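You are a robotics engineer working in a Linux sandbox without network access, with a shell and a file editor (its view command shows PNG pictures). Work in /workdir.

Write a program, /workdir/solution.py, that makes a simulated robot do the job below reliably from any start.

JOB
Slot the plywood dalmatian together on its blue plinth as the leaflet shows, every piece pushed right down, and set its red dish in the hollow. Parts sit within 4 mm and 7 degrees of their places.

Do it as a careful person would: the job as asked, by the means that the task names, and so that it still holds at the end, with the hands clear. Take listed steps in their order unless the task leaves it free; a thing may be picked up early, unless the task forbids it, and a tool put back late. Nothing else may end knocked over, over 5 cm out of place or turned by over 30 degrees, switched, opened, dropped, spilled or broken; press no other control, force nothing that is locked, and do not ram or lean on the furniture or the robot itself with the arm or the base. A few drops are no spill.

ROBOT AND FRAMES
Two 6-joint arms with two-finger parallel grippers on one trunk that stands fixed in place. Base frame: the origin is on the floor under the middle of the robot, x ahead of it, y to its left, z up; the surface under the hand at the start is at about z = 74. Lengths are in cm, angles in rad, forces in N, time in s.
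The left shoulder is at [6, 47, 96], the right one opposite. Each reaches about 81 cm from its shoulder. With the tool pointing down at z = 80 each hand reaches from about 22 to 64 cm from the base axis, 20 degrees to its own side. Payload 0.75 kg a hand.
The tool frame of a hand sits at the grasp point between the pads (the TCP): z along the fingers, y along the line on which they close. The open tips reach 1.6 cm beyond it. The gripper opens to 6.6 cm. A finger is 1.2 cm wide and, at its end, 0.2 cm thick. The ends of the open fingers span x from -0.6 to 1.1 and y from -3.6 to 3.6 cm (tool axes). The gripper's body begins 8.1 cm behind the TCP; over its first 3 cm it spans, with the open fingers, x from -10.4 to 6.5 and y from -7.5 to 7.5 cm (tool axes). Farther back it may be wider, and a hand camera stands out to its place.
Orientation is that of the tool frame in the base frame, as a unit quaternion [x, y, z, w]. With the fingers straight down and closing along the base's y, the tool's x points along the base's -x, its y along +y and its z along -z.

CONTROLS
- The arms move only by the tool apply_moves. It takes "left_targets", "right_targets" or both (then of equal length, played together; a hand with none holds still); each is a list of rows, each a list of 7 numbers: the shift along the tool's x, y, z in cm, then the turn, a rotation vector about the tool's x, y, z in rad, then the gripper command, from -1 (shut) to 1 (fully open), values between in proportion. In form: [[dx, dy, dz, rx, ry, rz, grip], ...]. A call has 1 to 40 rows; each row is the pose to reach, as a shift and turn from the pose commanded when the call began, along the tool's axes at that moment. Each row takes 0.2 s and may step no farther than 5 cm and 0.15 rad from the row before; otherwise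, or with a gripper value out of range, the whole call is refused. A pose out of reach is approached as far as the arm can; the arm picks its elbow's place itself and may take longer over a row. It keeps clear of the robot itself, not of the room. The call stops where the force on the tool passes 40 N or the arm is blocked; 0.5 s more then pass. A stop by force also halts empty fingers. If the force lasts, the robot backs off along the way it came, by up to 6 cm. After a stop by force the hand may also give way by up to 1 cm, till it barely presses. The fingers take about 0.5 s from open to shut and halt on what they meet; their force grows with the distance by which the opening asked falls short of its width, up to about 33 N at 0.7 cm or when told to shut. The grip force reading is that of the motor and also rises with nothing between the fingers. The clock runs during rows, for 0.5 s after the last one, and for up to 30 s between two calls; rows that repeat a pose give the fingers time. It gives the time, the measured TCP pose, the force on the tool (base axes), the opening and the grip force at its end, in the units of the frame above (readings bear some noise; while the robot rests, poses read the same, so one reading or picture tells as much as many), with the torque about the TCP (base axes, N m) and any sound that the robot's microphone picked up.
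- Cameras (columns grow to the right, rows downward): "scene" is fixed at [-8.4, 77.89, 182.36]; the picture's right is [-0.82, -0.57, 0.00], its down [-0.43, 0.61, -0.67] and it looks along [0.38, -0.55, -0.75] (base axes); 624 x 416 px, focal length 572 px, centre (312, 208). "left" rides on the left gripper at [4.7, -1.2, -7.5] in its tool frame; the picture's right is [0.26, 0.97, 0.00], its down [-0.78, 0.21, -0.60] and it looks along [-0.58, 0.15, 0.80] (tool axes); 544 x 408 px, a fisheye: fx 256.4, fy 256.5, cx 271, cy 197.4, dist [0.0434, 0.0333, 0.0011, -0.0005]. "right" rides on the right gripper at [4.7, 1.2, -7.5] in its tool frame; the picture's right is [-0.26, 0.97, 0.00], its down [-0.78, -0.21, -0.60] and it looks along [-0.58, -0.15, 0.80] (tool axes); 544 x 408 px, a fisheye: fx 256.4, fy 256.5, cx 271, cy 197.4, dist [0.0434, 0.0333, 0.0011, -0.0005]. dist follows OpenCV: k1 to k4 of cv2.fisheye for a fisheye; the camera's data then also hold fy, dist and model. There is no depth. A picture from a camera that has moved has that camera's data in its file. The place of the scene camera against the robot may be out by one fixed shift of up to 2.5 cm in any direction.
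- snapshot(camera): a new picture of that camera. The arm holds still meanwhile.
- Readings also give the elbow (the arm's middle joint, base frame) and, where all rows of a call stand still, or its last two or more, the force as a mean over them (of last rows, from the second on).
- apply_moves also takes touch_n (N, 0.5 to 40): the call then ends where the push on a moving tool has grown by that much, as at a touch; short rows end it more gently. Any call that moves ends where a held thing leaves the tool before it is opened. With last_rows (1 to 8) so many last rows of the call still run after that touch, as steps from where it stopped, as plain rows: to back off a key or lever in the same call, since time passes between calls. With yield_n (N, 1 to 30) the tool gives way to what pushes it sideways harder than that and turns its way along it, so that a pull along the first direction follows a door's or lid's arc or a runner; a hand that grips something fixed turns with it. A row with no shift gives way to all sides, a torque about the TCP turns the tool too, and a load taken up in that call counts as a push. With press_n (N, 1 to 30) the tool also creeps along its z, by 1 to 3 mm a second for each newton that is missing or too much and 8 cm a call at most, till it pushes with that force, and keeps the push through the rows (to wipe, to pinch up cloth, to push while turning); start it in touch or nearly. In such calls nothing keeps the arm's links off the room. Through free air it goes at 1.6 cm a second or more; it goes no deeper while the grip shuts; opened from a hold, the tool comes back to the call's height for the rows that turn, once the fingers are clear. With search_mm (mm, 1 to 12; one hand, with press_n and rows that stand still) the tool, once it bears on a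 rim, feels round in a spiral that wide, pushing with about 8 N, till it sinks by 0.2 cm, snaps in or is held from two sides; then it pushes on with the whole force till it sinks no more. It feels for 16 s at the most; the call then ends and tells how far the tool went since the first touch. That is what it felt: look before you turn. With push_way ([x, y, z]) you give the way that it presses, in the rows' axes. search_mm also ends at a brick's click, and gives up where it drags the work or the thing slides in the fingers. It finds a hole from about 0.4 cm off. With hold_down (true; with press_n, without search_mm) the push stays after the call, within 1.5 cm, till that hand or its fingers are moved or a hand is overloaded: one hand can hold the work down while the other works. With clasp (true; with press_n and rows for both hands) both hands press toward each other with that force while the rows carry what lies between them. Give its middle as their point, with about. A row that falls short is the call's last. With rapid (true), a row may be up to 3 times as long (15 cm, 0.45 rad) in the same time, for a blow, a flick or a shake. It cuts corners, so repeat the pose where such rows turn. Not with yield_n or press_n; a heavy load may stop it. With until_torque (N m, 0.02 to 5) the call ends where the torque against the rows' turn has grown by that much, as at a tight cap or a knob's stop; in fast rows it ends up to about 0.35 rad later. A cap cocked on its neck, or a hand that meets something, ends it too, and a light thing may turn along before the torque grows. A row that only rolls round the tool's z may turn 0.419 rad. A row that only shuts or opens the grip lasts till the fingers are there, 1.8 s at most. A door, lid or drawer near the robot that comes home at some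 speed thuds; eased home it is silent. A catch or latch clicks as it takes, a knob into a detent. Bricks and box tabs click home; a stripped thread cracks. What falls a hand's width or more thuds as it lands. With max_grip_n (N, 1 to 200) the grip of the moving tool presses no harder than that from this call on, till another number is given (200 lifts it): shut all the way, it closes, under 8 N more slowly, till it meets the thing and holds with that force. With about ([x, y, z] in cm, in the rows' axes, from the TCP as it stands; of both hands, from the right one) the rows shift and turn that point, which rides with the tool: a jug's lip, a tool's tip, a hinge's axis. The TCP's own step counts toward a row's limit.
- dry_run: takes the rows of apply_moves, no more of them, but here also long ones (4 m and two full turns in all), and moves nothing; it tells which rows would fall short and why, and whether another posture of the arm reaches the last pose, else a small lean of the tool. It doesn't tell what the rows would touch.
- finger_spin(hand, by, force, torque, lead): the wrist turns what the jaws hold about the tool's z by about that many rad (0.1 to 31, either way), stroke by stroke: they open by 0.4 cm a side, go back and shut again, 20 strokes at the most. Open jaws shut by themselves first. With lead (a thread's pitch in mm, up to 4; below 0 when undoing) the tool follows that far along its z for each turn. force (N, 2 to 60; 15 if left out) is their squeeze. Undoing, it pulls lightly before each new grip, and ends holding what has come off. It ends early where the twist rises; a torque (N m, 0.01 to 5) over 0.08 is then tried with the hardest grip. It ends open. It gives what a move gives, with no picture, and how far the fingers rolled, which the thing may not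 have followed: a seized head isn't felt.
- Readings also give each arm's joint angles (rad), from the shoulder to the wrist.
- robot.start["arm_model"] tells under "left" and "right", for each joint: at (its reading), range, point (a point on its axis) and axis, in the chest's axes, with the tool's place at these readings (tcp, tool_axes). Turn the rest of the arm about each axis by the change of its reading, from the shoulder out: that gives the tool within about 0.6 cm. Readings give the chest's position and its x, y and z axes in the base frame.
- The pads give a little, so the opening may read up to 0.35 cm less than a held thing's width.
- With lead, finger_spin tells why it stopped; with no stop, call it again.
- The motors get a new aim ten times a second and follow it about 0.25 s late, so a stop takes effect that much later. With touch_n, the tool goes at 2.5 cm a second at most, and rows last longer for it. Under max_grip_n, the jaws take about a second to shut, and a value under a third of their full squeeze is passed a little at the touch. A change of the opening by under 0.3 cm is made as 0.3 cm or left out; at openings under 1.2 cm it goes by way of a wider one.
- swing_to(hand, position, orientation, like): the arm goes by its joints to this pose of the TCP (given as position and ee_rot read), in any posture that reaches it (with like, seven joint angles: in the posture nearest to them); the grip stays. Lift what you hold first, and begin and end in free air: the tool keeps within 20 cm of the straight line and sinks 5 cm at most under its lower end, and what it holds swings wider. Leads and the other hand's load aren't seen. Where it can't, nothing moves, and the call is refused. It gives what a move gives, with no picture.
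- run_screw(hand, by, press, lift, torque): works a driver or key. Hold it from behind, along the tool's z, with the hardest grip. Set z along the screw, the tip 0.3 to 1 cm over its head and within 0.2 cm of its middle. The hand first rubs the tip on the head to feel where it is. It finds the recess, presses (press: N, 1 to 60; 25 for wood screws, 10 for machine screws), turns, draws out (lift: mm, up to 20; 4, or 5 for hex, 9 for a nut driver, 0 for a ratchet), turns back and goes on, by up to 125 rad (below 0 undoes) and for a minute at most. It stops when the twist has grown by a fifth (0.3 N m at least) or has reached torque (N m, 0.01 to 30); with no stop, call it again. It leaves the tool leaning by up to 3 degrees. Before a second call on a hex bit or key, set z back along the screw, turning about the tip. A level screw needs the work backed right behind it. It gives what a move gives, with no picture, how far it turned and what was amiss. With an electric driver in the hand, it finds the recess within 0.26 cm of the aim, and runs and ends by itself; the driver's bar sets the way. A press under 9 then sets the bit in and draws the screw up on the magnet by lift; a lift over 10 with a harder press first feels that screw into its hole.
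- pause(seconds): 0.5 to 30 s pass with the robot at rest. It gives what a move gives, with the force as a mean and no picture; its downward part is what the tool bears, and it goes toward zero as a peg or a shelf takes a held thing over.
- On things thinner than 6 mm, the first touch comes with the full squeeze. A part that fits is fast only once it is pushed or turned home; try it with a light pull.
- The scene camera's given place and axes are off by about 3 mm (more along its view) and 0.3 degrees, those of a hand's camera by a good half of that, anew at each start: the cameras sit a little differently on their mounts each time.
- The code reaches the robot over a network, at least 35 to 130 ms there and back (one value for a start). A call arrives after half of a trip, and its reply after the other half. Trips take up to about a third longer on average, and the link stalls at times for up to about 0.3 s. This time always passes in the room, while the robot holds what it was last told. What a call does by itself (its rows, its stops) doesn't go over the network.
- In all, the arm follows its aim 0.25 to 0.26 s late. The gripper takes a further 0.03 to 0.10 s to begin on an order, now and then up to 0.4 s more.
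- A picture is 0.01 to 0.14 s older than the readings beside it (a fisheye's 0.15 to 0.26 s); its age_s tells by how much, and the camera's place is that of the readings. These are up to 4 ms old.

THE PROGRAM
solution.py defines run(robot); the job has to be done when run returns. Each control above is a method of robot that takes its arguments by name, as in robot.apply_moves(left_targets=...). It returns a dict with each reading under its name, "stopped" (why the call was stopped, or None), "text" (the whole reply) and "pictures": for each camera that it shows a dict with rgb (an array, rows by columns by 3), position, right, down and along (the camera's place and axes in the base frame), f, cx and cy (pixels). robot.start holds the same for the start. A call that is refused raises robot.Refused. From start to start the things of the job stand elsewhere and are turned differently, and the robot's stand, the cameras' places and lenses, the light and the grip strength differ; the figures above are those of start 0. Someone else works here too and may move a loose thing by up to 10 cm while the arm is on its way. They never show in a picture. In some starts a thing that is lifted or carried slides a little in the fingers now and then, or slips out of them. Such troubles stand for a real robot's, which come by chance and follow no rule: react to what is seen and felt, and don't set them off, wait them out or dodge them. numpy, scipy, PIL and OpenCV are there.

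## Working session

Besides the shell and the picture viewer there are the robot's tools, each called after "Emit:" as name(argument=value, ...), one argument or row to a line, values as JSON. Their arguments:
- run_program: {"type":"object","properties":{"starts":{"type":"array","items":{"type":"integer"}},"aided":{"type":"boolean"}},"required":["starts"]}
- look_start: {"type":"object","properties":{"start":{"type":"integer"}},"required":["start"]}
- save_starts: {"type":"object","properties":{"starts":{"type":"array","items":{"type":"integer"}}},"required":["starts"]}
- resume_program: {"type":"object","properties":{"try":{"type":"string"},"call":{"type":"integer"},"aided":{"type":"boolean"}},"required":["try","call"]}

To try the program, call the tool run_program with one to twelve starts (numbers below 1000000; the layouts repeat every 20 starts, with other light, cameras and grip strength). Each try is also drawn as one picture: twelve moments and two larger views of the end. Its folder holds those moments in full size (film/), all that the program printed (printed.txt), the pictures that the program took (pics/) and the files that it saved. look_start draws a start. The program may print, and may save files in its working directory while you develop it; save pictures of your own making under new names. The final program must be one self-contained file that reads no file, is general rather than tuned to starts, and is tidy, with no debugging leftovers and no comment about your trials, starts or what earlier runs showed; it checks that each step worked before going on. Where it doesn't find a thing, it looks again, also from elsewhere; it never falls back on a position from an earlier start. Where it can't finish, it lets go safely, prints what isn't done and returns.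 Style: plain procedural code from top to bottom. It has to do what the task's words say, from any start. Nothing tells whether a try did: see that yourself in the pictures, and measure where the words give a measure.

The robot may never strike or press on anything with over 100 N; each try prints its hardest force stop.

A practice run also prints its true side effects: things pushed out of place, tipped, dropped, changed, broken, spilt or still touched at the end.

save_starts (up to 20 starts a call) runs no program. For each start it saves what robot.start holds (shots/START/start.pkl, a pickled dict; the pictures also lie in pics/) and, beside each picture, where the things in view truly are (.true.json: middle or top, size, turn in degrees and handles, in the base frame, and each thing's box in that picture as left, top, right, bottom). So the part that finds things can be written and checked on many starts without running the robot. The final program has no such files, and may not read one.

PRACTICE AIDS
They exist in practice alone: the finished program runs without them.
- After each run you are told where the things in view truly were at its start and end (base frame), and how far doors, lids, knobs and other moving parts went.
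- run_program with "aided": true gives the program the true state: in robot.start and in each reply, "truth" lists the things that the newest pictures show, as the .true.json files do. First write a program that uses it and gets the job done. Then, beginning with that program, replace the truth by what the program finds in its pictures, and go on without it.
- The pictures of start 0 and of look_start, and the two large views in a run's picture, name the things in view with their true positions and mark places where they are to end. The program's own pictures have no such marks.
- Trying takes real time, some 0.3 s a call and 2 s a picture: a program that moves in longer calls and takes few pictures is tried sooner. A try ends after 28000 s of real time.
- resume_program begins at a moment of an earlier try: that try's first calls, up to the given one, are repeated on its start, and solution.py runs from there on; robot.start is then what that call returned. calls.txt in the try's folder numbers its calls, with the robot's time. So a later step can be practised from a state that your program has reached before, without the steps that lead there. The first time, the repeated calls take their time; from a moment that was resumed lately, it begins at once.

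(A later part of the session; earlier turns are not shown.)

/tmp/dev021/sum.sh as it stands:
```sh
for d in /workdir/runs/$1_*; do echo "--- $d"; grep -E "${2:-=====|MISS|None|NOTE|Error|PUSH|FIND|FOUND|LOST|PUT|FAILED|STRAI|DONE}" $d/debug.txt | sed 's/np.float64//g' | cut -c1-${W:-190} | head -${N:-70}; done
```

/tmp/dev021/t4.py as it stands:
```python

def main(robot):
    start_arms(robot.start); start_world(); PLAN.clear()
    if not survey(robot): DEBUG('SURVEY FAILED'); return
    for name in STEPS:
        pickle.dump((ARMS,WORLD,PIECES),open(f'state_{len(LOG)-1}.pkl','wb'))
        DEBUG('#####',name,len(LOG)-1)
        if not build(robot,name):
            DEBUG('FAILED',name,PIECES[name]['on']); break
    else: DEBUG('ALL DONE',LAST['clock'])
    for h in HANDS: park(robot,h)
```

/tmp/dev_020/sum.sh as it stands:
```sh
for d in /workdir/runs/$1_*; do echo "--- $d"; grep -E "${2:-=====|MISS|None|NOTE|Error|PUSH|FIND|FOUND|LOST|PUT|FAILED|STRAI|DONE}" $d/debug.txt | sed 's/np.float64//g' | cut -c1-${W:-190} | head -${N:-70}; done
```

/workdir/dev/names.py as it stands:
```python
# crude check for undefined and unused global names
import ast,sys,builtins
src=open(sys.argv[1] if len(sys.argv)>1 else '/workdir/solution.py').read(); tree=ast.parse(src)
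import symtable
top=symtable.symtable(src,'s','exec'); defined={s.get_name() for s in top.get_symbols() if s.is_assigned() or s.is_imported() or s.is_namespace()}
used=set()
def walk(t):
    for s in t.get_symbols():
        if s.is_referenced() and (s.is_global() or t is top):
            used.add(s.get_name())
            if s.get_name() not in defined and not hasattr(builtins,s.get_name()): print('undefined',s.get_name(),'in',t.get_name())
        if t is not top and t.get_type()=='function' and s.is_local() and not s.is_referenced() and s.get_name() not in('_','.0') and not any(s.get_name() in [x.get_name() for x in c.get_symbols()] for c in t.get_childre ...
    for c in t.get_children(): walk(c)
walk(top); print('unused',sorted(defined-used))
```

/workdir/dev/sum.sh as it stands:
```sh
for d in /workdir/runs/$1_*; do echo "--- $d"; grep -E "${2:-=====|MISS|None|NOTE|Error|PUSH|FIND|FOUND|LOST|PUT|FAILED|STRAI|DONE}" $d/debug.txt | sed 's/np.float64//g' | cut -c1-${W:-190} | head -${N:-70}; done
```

Emit:
run_program(
  starts=[10,3,4,9],
  aided=true,
)

```text
start 10: the program ran to its end; ended at 413 s after 199 calls; force stops 0; side effects: none; picture: runs/022_start10/film.png
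truly, at the start (base frame, cm): blue dog plinth middle [43.4, 5.7, 75.4], turned -15.0 degrees; hind legs middle [51.8, 48.7, 80.7], turned -90.0 degrees; front legs middle [51.8, 40.5, 80.7], turned -90.0 degrees; rump middle [51.8, 33.3, 77.9], turned -90.0 degrees; large rib middle [44.3, 48.6, 78.2], turned -90.0 degrees; small rib middle [44.3, 40.7, 77.4], turned -90.0 degrees; large rib middle [44.3, 33.4, 78.2], turned -90.0 degrees; black ears middle [36.8, 48.7, 77.3], turned -90.0 degrees; large rib middle [36.8, 40.4, 78.2], turned -90.0 degrees; small rib middle [36.8, 33.3, 77.4], turned -90.0 degrees; backbone middle [51.8, -19.5, 78.4], turned -90.0 degrees; dog head middle [44.3, -13.3, 78.5], turned -90.0 degrees; dog tail middle [44.3, -21.7, 78.5], turned -90.0 degrees; red collar middle [44.3, -27.9, 77.7], turned -90.0 degrees; plywood bone middle [36.8, -13.3, 76.7], turned -90.0 degrees; toy dog dish middle [37.7, -24.5, 76.4], turned -90.0 degrees
truly, at the end (base frame, cm): blue dog plinth middle [36.4, 0.0, 75.4], turned 13.0 degrees; hind legs middle [51.8, 48.7, 80.7], turned -90.0 degrees; front legs middle [51.8, 40.5, 80.7], turned -90.0 degrees; rump middle [51.8, 33.3, 77.9], turned -90.0 degrees; large rib middle [44.3, 48.6, 78.2], turned -90.0 degrees; small rib middle [44.3, 40.7, 77.4], turned -90.0 degrees; large rib middle [44.3, 33.4, 78.2], turned -90.0 degrees; black ears middle [36.8, 48.7, 77.3], turned -90.0 degrees; large rib middle [36.8, 40.4, 78.2], turned -90.0 degrees; small rib middle [36.8, 33.3, 77.4], turned -90.0 degrees; backbone middle [51.8, -19.6, 78.4], turned -89.0 degrees; dog head middle [44.2, -13.6, 78.5], turned -89.0 degrees; dog tail middle [44.3, -22.7, 78.6], turned -89.0 degrees; red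 collar middle [44.4, -28.2, 77.7], turned -90.0 degrees; plywood bone middle [36.7, -13.7, 76.7], turned -89.0 degrees; toy dog dish middle [26.9, -12.7, 75.2], turned 29.0 degrees

start 3: the program ran to its end; ended at 404 s after 211 calls; force stops 0; side effects: none; picture: runs/022_start3/film.png
truly, at the start (base frame, cm): blue dog plinth middle [41.6, 0.6, 75.4], turned 2.0 degrees; hind legs middle [46.8, 38.7, 80.7], turned -90.0 degrees; front legs middle [46.8, 30.5, 80.7], turned -90.0 degrees; rump middle [46.8, 23.3, 77.9], turned -90.0 degrees; large rib middle [39.3, 38.7, 78.2], turned -90.0 degrees; small rib middle [39.3, 30.7, 77.4], turned -90.0 degrees; large rib middle [39.3, 23.5, 78.2], turned -90.0 degrees; black ears middle [31.8, 38.7, 77.3], turned -90.0 degrees; large rib middle [31.8, 30.5, 78.2], turned -90.0 degrees; small rib middle [31.8, 23.3, 77.4], turned -90.0 degrees; backbone middle [47.2, -29.6, 78.4], turned -94.0 degrees; dog head middle [40.2, -22.9, 78.5], turned -94.0 degrees; dog tail middle [39.6, -31.2, 78.5], turned -94.0 degrees; red collar middle [39.1, -37.5, 77.7], turned -94.0 degrees; plywood bone middle [32.8, -22.3, 76.7], turned -94.0 degrees; toy dog dish middle [32.8, -33.5, 76.4], turned -94.0 degrees
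truly, at the end (base frame, cm): blue dog plinth middle [33.6, -0.2, 75.4], turned 35.0 degrees; hind legs middle [46.8, 38.7, 80.7], turned -90.0 degrees; front legs middle [46.8, 30.5, 80.7], turned -90.0 degrees; rump middle [46.8, 23.3, 77.9], turned -90.0 degrees; large rib middle [39.3, 38.7, 78.2], turned -90.0 degrees; small rib middle [39.3, 30.7, 77.4], turned -90.0 degrees; large rib middle [39.3, 23.5, 78.2], turned -90.0 degrees; black ears middle [31.8, 38.7, 77.3], turned -90.0 degrees; large rib middle [31.8, 30.5, 78.2], turned -90.0 degrees; small rib middle [31.8, 23.3, 77.4], turned -90.0 degrees; backbone middle [47.3, -29.5, 78.4], turned -94.0 degrees; dog head middle [40.3, -22.7, 78.5], turned -95.0 degrees; dog tail middle [39.6, -31.2, 78.5], turned -94.0 degrees; red collar middle [39.1, -37.2, 77.7], turned -95.0 degrees; plywood bone middle [32.8, -22.1, 76.7], turned -94.0 degrees; toy dog dish middle [26.2, -9.3, 77.4], turned -98.0 degrees

start 4: the program ran to its end; ended at 523 s after 256 calls; force stops 0; side effects: none; picture: runs/022_start4/film.png
truly, at the start (base frame, cm): blue dog plinth middle [47.6, 11.5, 75.4], turned -98.0 degrees; hind legs middle [51.8, 48.7, 80.7], turned -90.0 degrees; front legs middle [51.8, 40.5, 80.7], turned -90.0 degrees; rump middle [51.8, 33.3, 77.9], turned -90.0 degrees; large rib middle [44.3, 48.7, 78.2], turned -90.0 degrees; small rib middle [44.3, 40.7, 77.4], turned -90.0 degrees; large rib middle [44.3, 33.5, 78.2], turned -90.0 degrees; black ears middle [36.8, 48.7, 77.3], turned -90.0 degrees; large rib middle [36.8, 40.5, 78.2], turned -90.0 degrees; small rib middle [36.8, 33.3, 77.4], turned -90.0 degrees; backbone middle [55.1, -20.2, 78.4], turned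 -83.0 degrees; dog head middle [46.9, -14.9, 78.5], turned -83.0 degrees; dog tail middle [47.9, -23.3, 78.5], turned -83.0 degrees; red collar middle [48.6, -29.5, 77.7], turned -83.0 degrees; plywood bone middle [39.5, -15.8, 76.7], turned -83.0 degrees; toy dog dish middle [41.7, -26.8, 76.4], turned -83.0 degrees
truly, at the end (base frame, cm): blue dog plinth middle [36.0, -2.2, 75.4], turned 14.0 degrees; hind legs middle [51.8, 48.7, 80.7], turned -90.0 degrees; front legs middle [51.8, 40.5, 80.7], turned -90.0 degrees; rump middle [51.8, 33.3, 77.9], turned -90.0 degrees; large rib middle [44.3, 48.7, 78.2], turned -90.0 degrees; small rib middle [44.3, 40.7, 77.4], turned -90.0 degrees; large rib middle [44.3, 33.5, 78.2], turned -90.0 degrees; black ears middle [36.8, 48.7, 77.3], turned -90.0 degrees; large rib middle [36.8, 40.5, 78.2], turned -90.0 degrees; small rib middle [36.8, 33.3, 77.4], turned -90.0 degrees; backbone middle [54.4, -20.6, 78.4], turned -83.0 degrees; dog head middle [46.2, -15.3, 78.5], turned -83.0 degrees; dog tail middle [47.2, -23.6, 78.5], turned -83.0 degrees; red collar middle [47.9, -29.8, 77.7], turned -83.0 degrees; plywood bone middle [38.8, -16.1, 76.7], turned -83.0 degrees; toy dog dish middle [25.9, -8.0, 77.4], turned 52.0 degrees

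start 9: the program ran to its end; ended at 436 s after 222 calls; force stops 0; side effects: none; picture: runs/022_start9/film.png
truly, at the start (base frame, cm): blue dog plinth middle [35.9, 9.0, 75.4], turned -79.0 degrees; hind legs middle [46.8, 48.7, 80.7], turned -90.0 degrees; front legs middle [46.8, 40.5, 80.7], turned -90.0 degrees; rump middle [46.8, 33.3, 77.9], turned -90.0 degrees; large rib middle [39.3, 48.6, 78.2], turned -90.0 degrees; small rib middle [39.3, 40.7, 77.4], turned -90.0 degrees; large rib middle [39.3, 33.4, 78.2], turned -90.0 degrees; black ears middle [31.8, 48.7, 77.3], turned -90.0 degrees; large rib middle [31.8, 40.4, 78.2], turned -90.0 degrees; small rib middle [31.8, 33.3, 77.4], turned -90.0 degrees; backbone middle [49.2, -22.4, 78.4], turned -96.0 degrees; dog head middle [42.4, -15.5, 78.5], turned -96.0 degrees; dog tail middle [41.5, -23.8, 78.5], turned -96.0 degrees; red collar middle [40.9, -30.0, 77.7], turned -96.0 degrees; plywood bone middle [34.9, -14.7, 76.7], turned -96.0 degrees; toy dog dish middle [34.7, -26.0, 76.4], turned -96.0 degrees
truly, at the end (base frame, cm): blue dog plinth middle [34.0, -1.0, 75.4], turned -2.0 degrees; hind legs middle [46.8, 48.7, 80.7], turned -90.0 degrees; front legs middle [46.8, 40.5, 80.7], turned -90.0 degrees; rump middle [46.8, 33.3, 77.9], turned -90.0 degrees; large rib middle [39.3, 48.6, 78.2], turned -90.0 degrees; small rib middle [39.3, 40.7, 77.4], turned -90.0 degrees; large rib middle [39.3, 33.4, 78.2], turned -90.0 degrees; black ears middle [31.8, 48.7, 77.3], turned -90.0 degrees; large rib middle [31.8, 40.4, 78.2], turned -90.0 degrees; small rib middle [31.8, 33.3, 77.4], turned -90.0 degrees; backbone middle [49.0, -22.3, 78.4], turned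 -97.0 degrees; dog tail middle [41.3, -23.6, 78.5], turned -97.0 degrees; red collar middle [40.6, -29.9, 77.7], turned -96.0 degrees; toy dog dish middle [22.8, -3.9, 77.4], turned -106.0 degrees; backbone holder middle [40.8, -21.3, 75.2], turned -97.0 degrees; rib holder middle [38.5, 41.5, 75.2], turned -90.0 degrees
```

```bash
cd /workdir; N=60 W=260 sh dev/sum.sh 022 "#####|MISS|None|NOTE|Error|FIND|LOST|PUT|FAILED|FELT|SET|misfit|BESIDE|HOME|CANNOT|TIGHT" 
```

```text
--- /workdir/runs/022_start10
##### trial 0 [-0.09 -0.1 ]
SET True [('blue dog plinth', [36.6, 0.3, 75.4], 12.0, 0), ('toy dog dish', [26.3, -5.2, 77.4], 58.0, 0)]
misfit 0.30
##### trial 1 [0.1  0.03]
NOTE 107 stopped in row 2 (right hand): it sank and bears again, or is held from two sides; the commanded pose is now the measured one ['stopped in row 2 (right hand): it sank and bears again, or is held from two sides; the commanded pose is now the measured o
FELT 0.77 [-0.4   0.02 -0.04]
SET True [('blue dog plinth', [36.5, 0.2, 75.4], 12.0, 0), ('toy dog dish', [26.2, -5.3, 77.4], 60.0, 0)]
misfit 0.23
##### trial 2 [ 0.08 -0.19]
FELT 0.47 [ 0.03 -0.42  0.16]
NOT HOME 0.76
MISS 0.76
NOTE 141 stopped in row 2 (right hand): it sank and bears again, or is held from two sides; the commanded pose is now the measured one ['stopped in row 2 (right hand): it sank and bears again, or is held from two sides; the commanded pose is now the measured o
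FELT 0.70 [-0.28 -0.53  0.16]
SET True [('blue dog plinth', [36.4, 0.0, 75.4], 13.0, 0), ('toy dog dish', [26.3, -5.7, 77.4], 60.0, 0)]
misfit 0.25
##### trial 3 [-0.15 -0.12]
NOTE 160 stopped in row 2 (right hand): it sank and bears again, or is held from two sides; the commanded pose is now the measured one ['stopped in row 2 (right hand): it sank and bears again, or is held from two sides; the commanded pose is now the measured o
FELT 0.80 [-0.11  0.09  0.19]
SET True [('blue dog plinth', [36.4, 0.0, 75.4], 13.0, 0), ('toy dog dish', [26.3, -5.7, 77.4], 61.0, 0)]
misfit 0.27
##### trial 4 [-0.2  -0.06]
PUT BACK dish
##### trial 5 [ 0.04 -0.09]
NOTE 193 stopped in row 32 (right hand): the held thing left the tool; the commanded pose is now the measured one ['stopped in row 32 (right hand): the held thing left the tool; the commanded pose is now the measured one']
SET False [('blue dog plinth', [36.4, 0.0, 75.4], 13.0, 0), ('toy dog dish', [26.9, -12.7, 75.2], 29.0, 0)]
--- /workdir/runs/022_start3
FIND plinth [32.62  0.15 34.72]
##### trial 0 [-0.09 -0.1 ]
NOTE 77 stopped in row 2 (right hand): it sank and bears again, or is held from two sides; the commanded pose is now the measured one ['stopped in row 2 (right hand): it sank and bears again, or is held from two sides; the commanded pose is now the measured on
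FELT 0.38 [-0.02  0.22 -0.35]
SET True [('blue dog plinth', [33.6, 0.0, 75.4], 34.0, 0), ('toy dog dish', [26.2, -9.0, 77.4], -101.0, 0)]
misfit 0.21
##### trial 1 [0.1  0.03]
SET True [('blue dog plinth', [33.5, -0.1, 75.4], 34.0, 0), ('toy dog dish', [26.2, -9.1, 77.4], -100.0, 0)]
misfit 0.21
##### trial 2 [ 0.08 -0.19]
FELT 0.41 [ 0.02 -0.35  0.04]
NOT HOME 0.87
MISS 0.87
NOTE 128 stopped in row 2 (right hand): it sank and bears again, or is held from two sides; the commanded pose is now the measured one ['stopped in row 2 (right hand): it sank and bears again, or is held from two sides; the commanded pose is now the measured o
FELT 0.52 [-0.15  0.01 -0.01]
SET True [('blue dog plinth', [33.5, -0.3, 75.4], 35.0, 0), ('toy dog dish', [26.2, -9.4, 77.4], -99.0, 0)]
misfit 0.14
##### trial 3 [-0.15 -0.12]
NOTE 150 stopped in row 2 (right hand): it sank and bears again, or is held from two sides; the commanded pose is now the measured one ['stopped in row 2 (right hand): it sank and bears again, or is held from two sides; the commanded pose is now the measured o
FELT 0.46 [ 0.15  0.19 -0.15]
SET True [('blue dog plinth', [33.5, -0.3, 75.4], 35.0, 0), ('toy dog dish', [26.2, -9.4, 77.4], -98.0, 0)]
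misfit 0.16
##### trial 4 [-0.2  -0.06]
PUT BACK dish
NOTE 169 stopped in row 2 (right hand): it sank and bears again, or is held from two sides; the commanded pose is now the measured one ['stopped in row 2 (right hand): it sank and bears again, or is held from two sides; the commanded pose is now the measured o
FELT 1.10 [ 0.22  0.02 -0.15]
##### trial 5 [ 0.04 -0.09]
NOT HOME 0.42
MISS 0.42
SET True [('blue dog plinth', [33.6, -0.2, 75.4], 35.0, 0), ('toy dog dish', [26.2, -9.3, 77.4], -98.0, 0)]
misfit 0.18
--- /workdir/runs/022_start4
##### trial 0 [-0.09 -0.1 ]
SET True [('blue dog plinth', [36.7, -2.9, 75.4], 17.0, 0), ('toy dog dish', [27.0, -9.2, 77.4], 63.0, 0)]
misfit 0.28
##### trial 1 [0.1  0.03]
NOTE 141 stopped in row 2 (right hand): it sank and bears again, or is held from two sides; the commanded pose is now the measured one ['stopped in row 2 (right hand): it sank and bears again, or is held from two sides; the commanded pose is now the measured o
FELT 0.65 [-0.41 -0.29  0.06]
SET True [('blue dog plinth', [36.7, -3.1, 75.4], 17.0, 0), ('toy dog dish', [27.0, -9.6, 77.4], 65.0, 0)]
misfit 0.27
##### trial 2 [ 0.08 -0.19]
FELT 0.77 [-0.04  0.    0.45]
MISS 0.45
FELT 0.54 [-0.26 -0.16  0.06]
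SET True [('blue dog plinth', [36.6, -3.2, 75.4], 18.0, 0), ('toy dog dish', [26.9, -9.7, 77.4], 61.0, 0)]
misfit 0.43
##### trial 3 [-0.15 -0.12]
SET True [('blue dog plinth', [36.6, -3.2, 75.4], 18.0, 0), ('toy dog dish', [27.0, -9.7, 77.4], 63.0, 0)]
misfit 0.30
##### trial 4 [-0.2  -0.06]
PUT BACK dish
NOTE 212 stopped in row 2 (right hand): it sank and bears again, or is held from two sides; the commanded pose is now the measured one ['stopped in row 2 (right hand): it sank and bears again, or is held from two sides; the commanded pose is now the measured o
FELT 1.19 [ 0.24  0.12 -0.09]
##### trial 5 [ 0.04 -0.09]
NOTE 240 stopped in row 2 (right hand): it sank and bears again, or is held from two sides; the commanded pose is now the measured one ['stopped in row 2 (right hand): it sank and bears again, or is held from two sides; the commanded pose is now the measured o
FELT 0.48 [-0.13  0.08 -0.06]
SET True [('blue dog plinth', [36.0, -2.2, 75.4], 14.0, 0), ('toy dog dish', [25.9, -8.0, 77.4], 52.0, 0)]
misfit 0.27
--- /workdir/runs/022_start9
##### trial 0 [-0.09 -0.1 ]
SET True [('blue dog plinth', [34.2, -1.0, 75.4], -3.0, 0), ('toy dog dish', [22.9, -3.7, 77.4], -78.0, 0)]
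misfit 0.13
##### trial 1 [0.1  0.03]
SET True [('blue dog plinth', [34.1, -1.1, 75.4], -2.0, 0), ('toy dog dish', [22.8, -3.9, 77.4], -79.0, 0)]
misfit 0.17
##### trial 2 [ 0.08 -0.19]
FELT 0.53 [-0.19 -0.21  0.15]
SET True [('blue dog plinth', [34.0, -0.8, 75.4], -3.0, 0), ('toy dog dish', [22.6, -3.5, 77.4], -74.0, 0)]
misfit 0.19
##### trial 3 [-0.15 -0.12]
SET True [('blue dog plinth', [34.0, -0.8, 75.4], -3.0, 0), ('toy dog dish', [22.6, -3.5, 77.4], -76.0, 0)]
misfit 0.17
##### trial 4 [-0.2  -0.06]
PUT BACK dish
NOTE 175 stopped in row 2 (right hand): it sank and bears again, or is held from two sides; the commanded pose is now the measured one ['stopped in row 2 (right hand): it sank and bears again, or is held from two sides; the commanded pose is now the measured o
FELT 1.21 [ 0.27 -0.31  0.29]
##### trial 5 [ 0.04 -0.09]
FELT 0.68 [-0.22  0.11 -0.2 ]
NOT HOME 0.36
MISS 0.36
SET True [('blue dog plinth', [34.0, -1.0, 75.4], -2.0, 0), ('toy dog dish', [22.8, -3.9, 77.4], -106.0, 0)]
misfit 0.07
```

```bash
cd /workdir && sh dev/mk.sh t4.py && wc -l solution.py dev/p*.py && python3 dev/names.py 2>&1 | tail -5; cat dev/mk.sh; cat dev/t4.py; cat dev/tlog.py
```

```text
  2073 solution.py
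    11 dev/p0_head.py
   350 dev/p1_vision.py
    76 dev/p2_arm.py
   177 dev/p3_parts.py
   111 dev/p4_motion.py
   250 dev/p5_world.py
   245 dev/p6_plan.py
   213 dev/p7_push.py
   591 dev/p8_build.py
    17 dev/pushes.py
  4114 total
unused local clear in push
unused local seat in can_set
unused local names in fit
unused local name in TRUTH
unused ['TRUTH', 'clear_of_dog', 'outer_points', 'run', 'stance_for', 'time']
cd /workdir/dev; cat p0_head.py p1_vision.py p2_arm.py p3_parts.py p4_motion.py p5_world.py p6_plan.py $(ls p7_*.py 2>/dev/null) p8_build.py tlog.py $1 > ../solution.py; python3 -m py_compile ../solution.py

CURRENT=[None]
def STEP(name):
    if CURRENT[0]!=name:
        CURRENT[0]=name
        pickle.dump((ARMS,WORLD,PIECES),open(f'state_{len(LOG)-1}.pkl','wb'))
        DEBUG('#####',name,len(LOG)-1)
main=build


import pickle, time, traceback
np.set_printoptions(precision=2,suppress=True,linewidth=200)
LOG=[]; OUT=open('debug.txt','w'); LAST={}; FITS=[]
def DEBUG(*a):
    out=[]
    for x in a:
        if isinstance(x,dict) and 'picture' in x: out.append(f'#{len(LOG)-1}')
        elif isinstance(x,dict) and 'hits' in x:
            out.append(f"[{int(x['hits'].sum())}/{int(x['count'].sum())}]")
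        elif isinstance(x,np.ndarray) and x.shape==(6,): out.append(str(x*[1,1,1,57.3,57.3,57.3]))
        elif isinstance(x,float): out.append(f'{x:.2f}')
        else: out.append(str(x))
    print(*out,file=OUT,flush=True)
_fit=fit
def fit(view,camera,sigma,bodies,wanted,loose=(),search=True):
    r=_fit(view,camera,sigma,bodies,wanted,loose,search)
    names={id(s):n for n,s in SHAPES.items()}
    FITS.append(dict(i=len(LOG)-1,hand=view.get('hand'),pivot=view['pivot'],mount=ARMS[view['hand']]['mount'],opening=ARMS[view['hand']]['opening'],camera=camera,sigma=sigma,bodies=[(names[id(s)],T) for s,T in bodies],wanted=list(wanted),loose=list(loose),search=search,pixel=r.get('pixel'),hit=r.get('hit'),hits=r['hits'],count=r['count'],out=r['camera']))
    return r
def FORCE(h): return LAST[h+'_force']
def TRUTH(robot,name=None):
    r=robot.r.snapshot(camera='scene')
    return [(t['name'],t['centre'],t['yaw'],t['tilt']) for t in r.get('truth',[]) if name is None or t['name'].split()[-1] in name]
class Spy:
    def __init__(s,robot): s.r=robot; s.start=robot.start; s.Refused=robot.Refused; LOG.append(('start',dict(robot.start),{})); s.tag=''
    def __getattr__(s,name):
        f=getattr(s.r,name)
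        def g(**kw):
            r=f(**kw); LOG.append(('snap '+s.tag if name=='snapshot' else name,dict(r),{h:ARMS[h]['command'].copy() for h in ARMS}))
            if name!='snapshot': LAST.update(r)
            if name=='apply_moves':
                odd=[l for l in r['text'].split('\n') if ': [' not in l and 'width' not in l and 'grasp_force' not in l and 'clock' not in l and 'stops so far' not in l]
                if odd: DEBUG('NOTE',len(LOG)-1,r['stopped'],odd)
            return r
        return g
def run(robot):
    try: main(Spy(robot))
    except Exception: DEBUG(traceback.format_exc())
    finally: pickle.dump(LOG,open('log.pkl','wb')); pickle.dump(FITS,open('fits.pkl','wb'))
```

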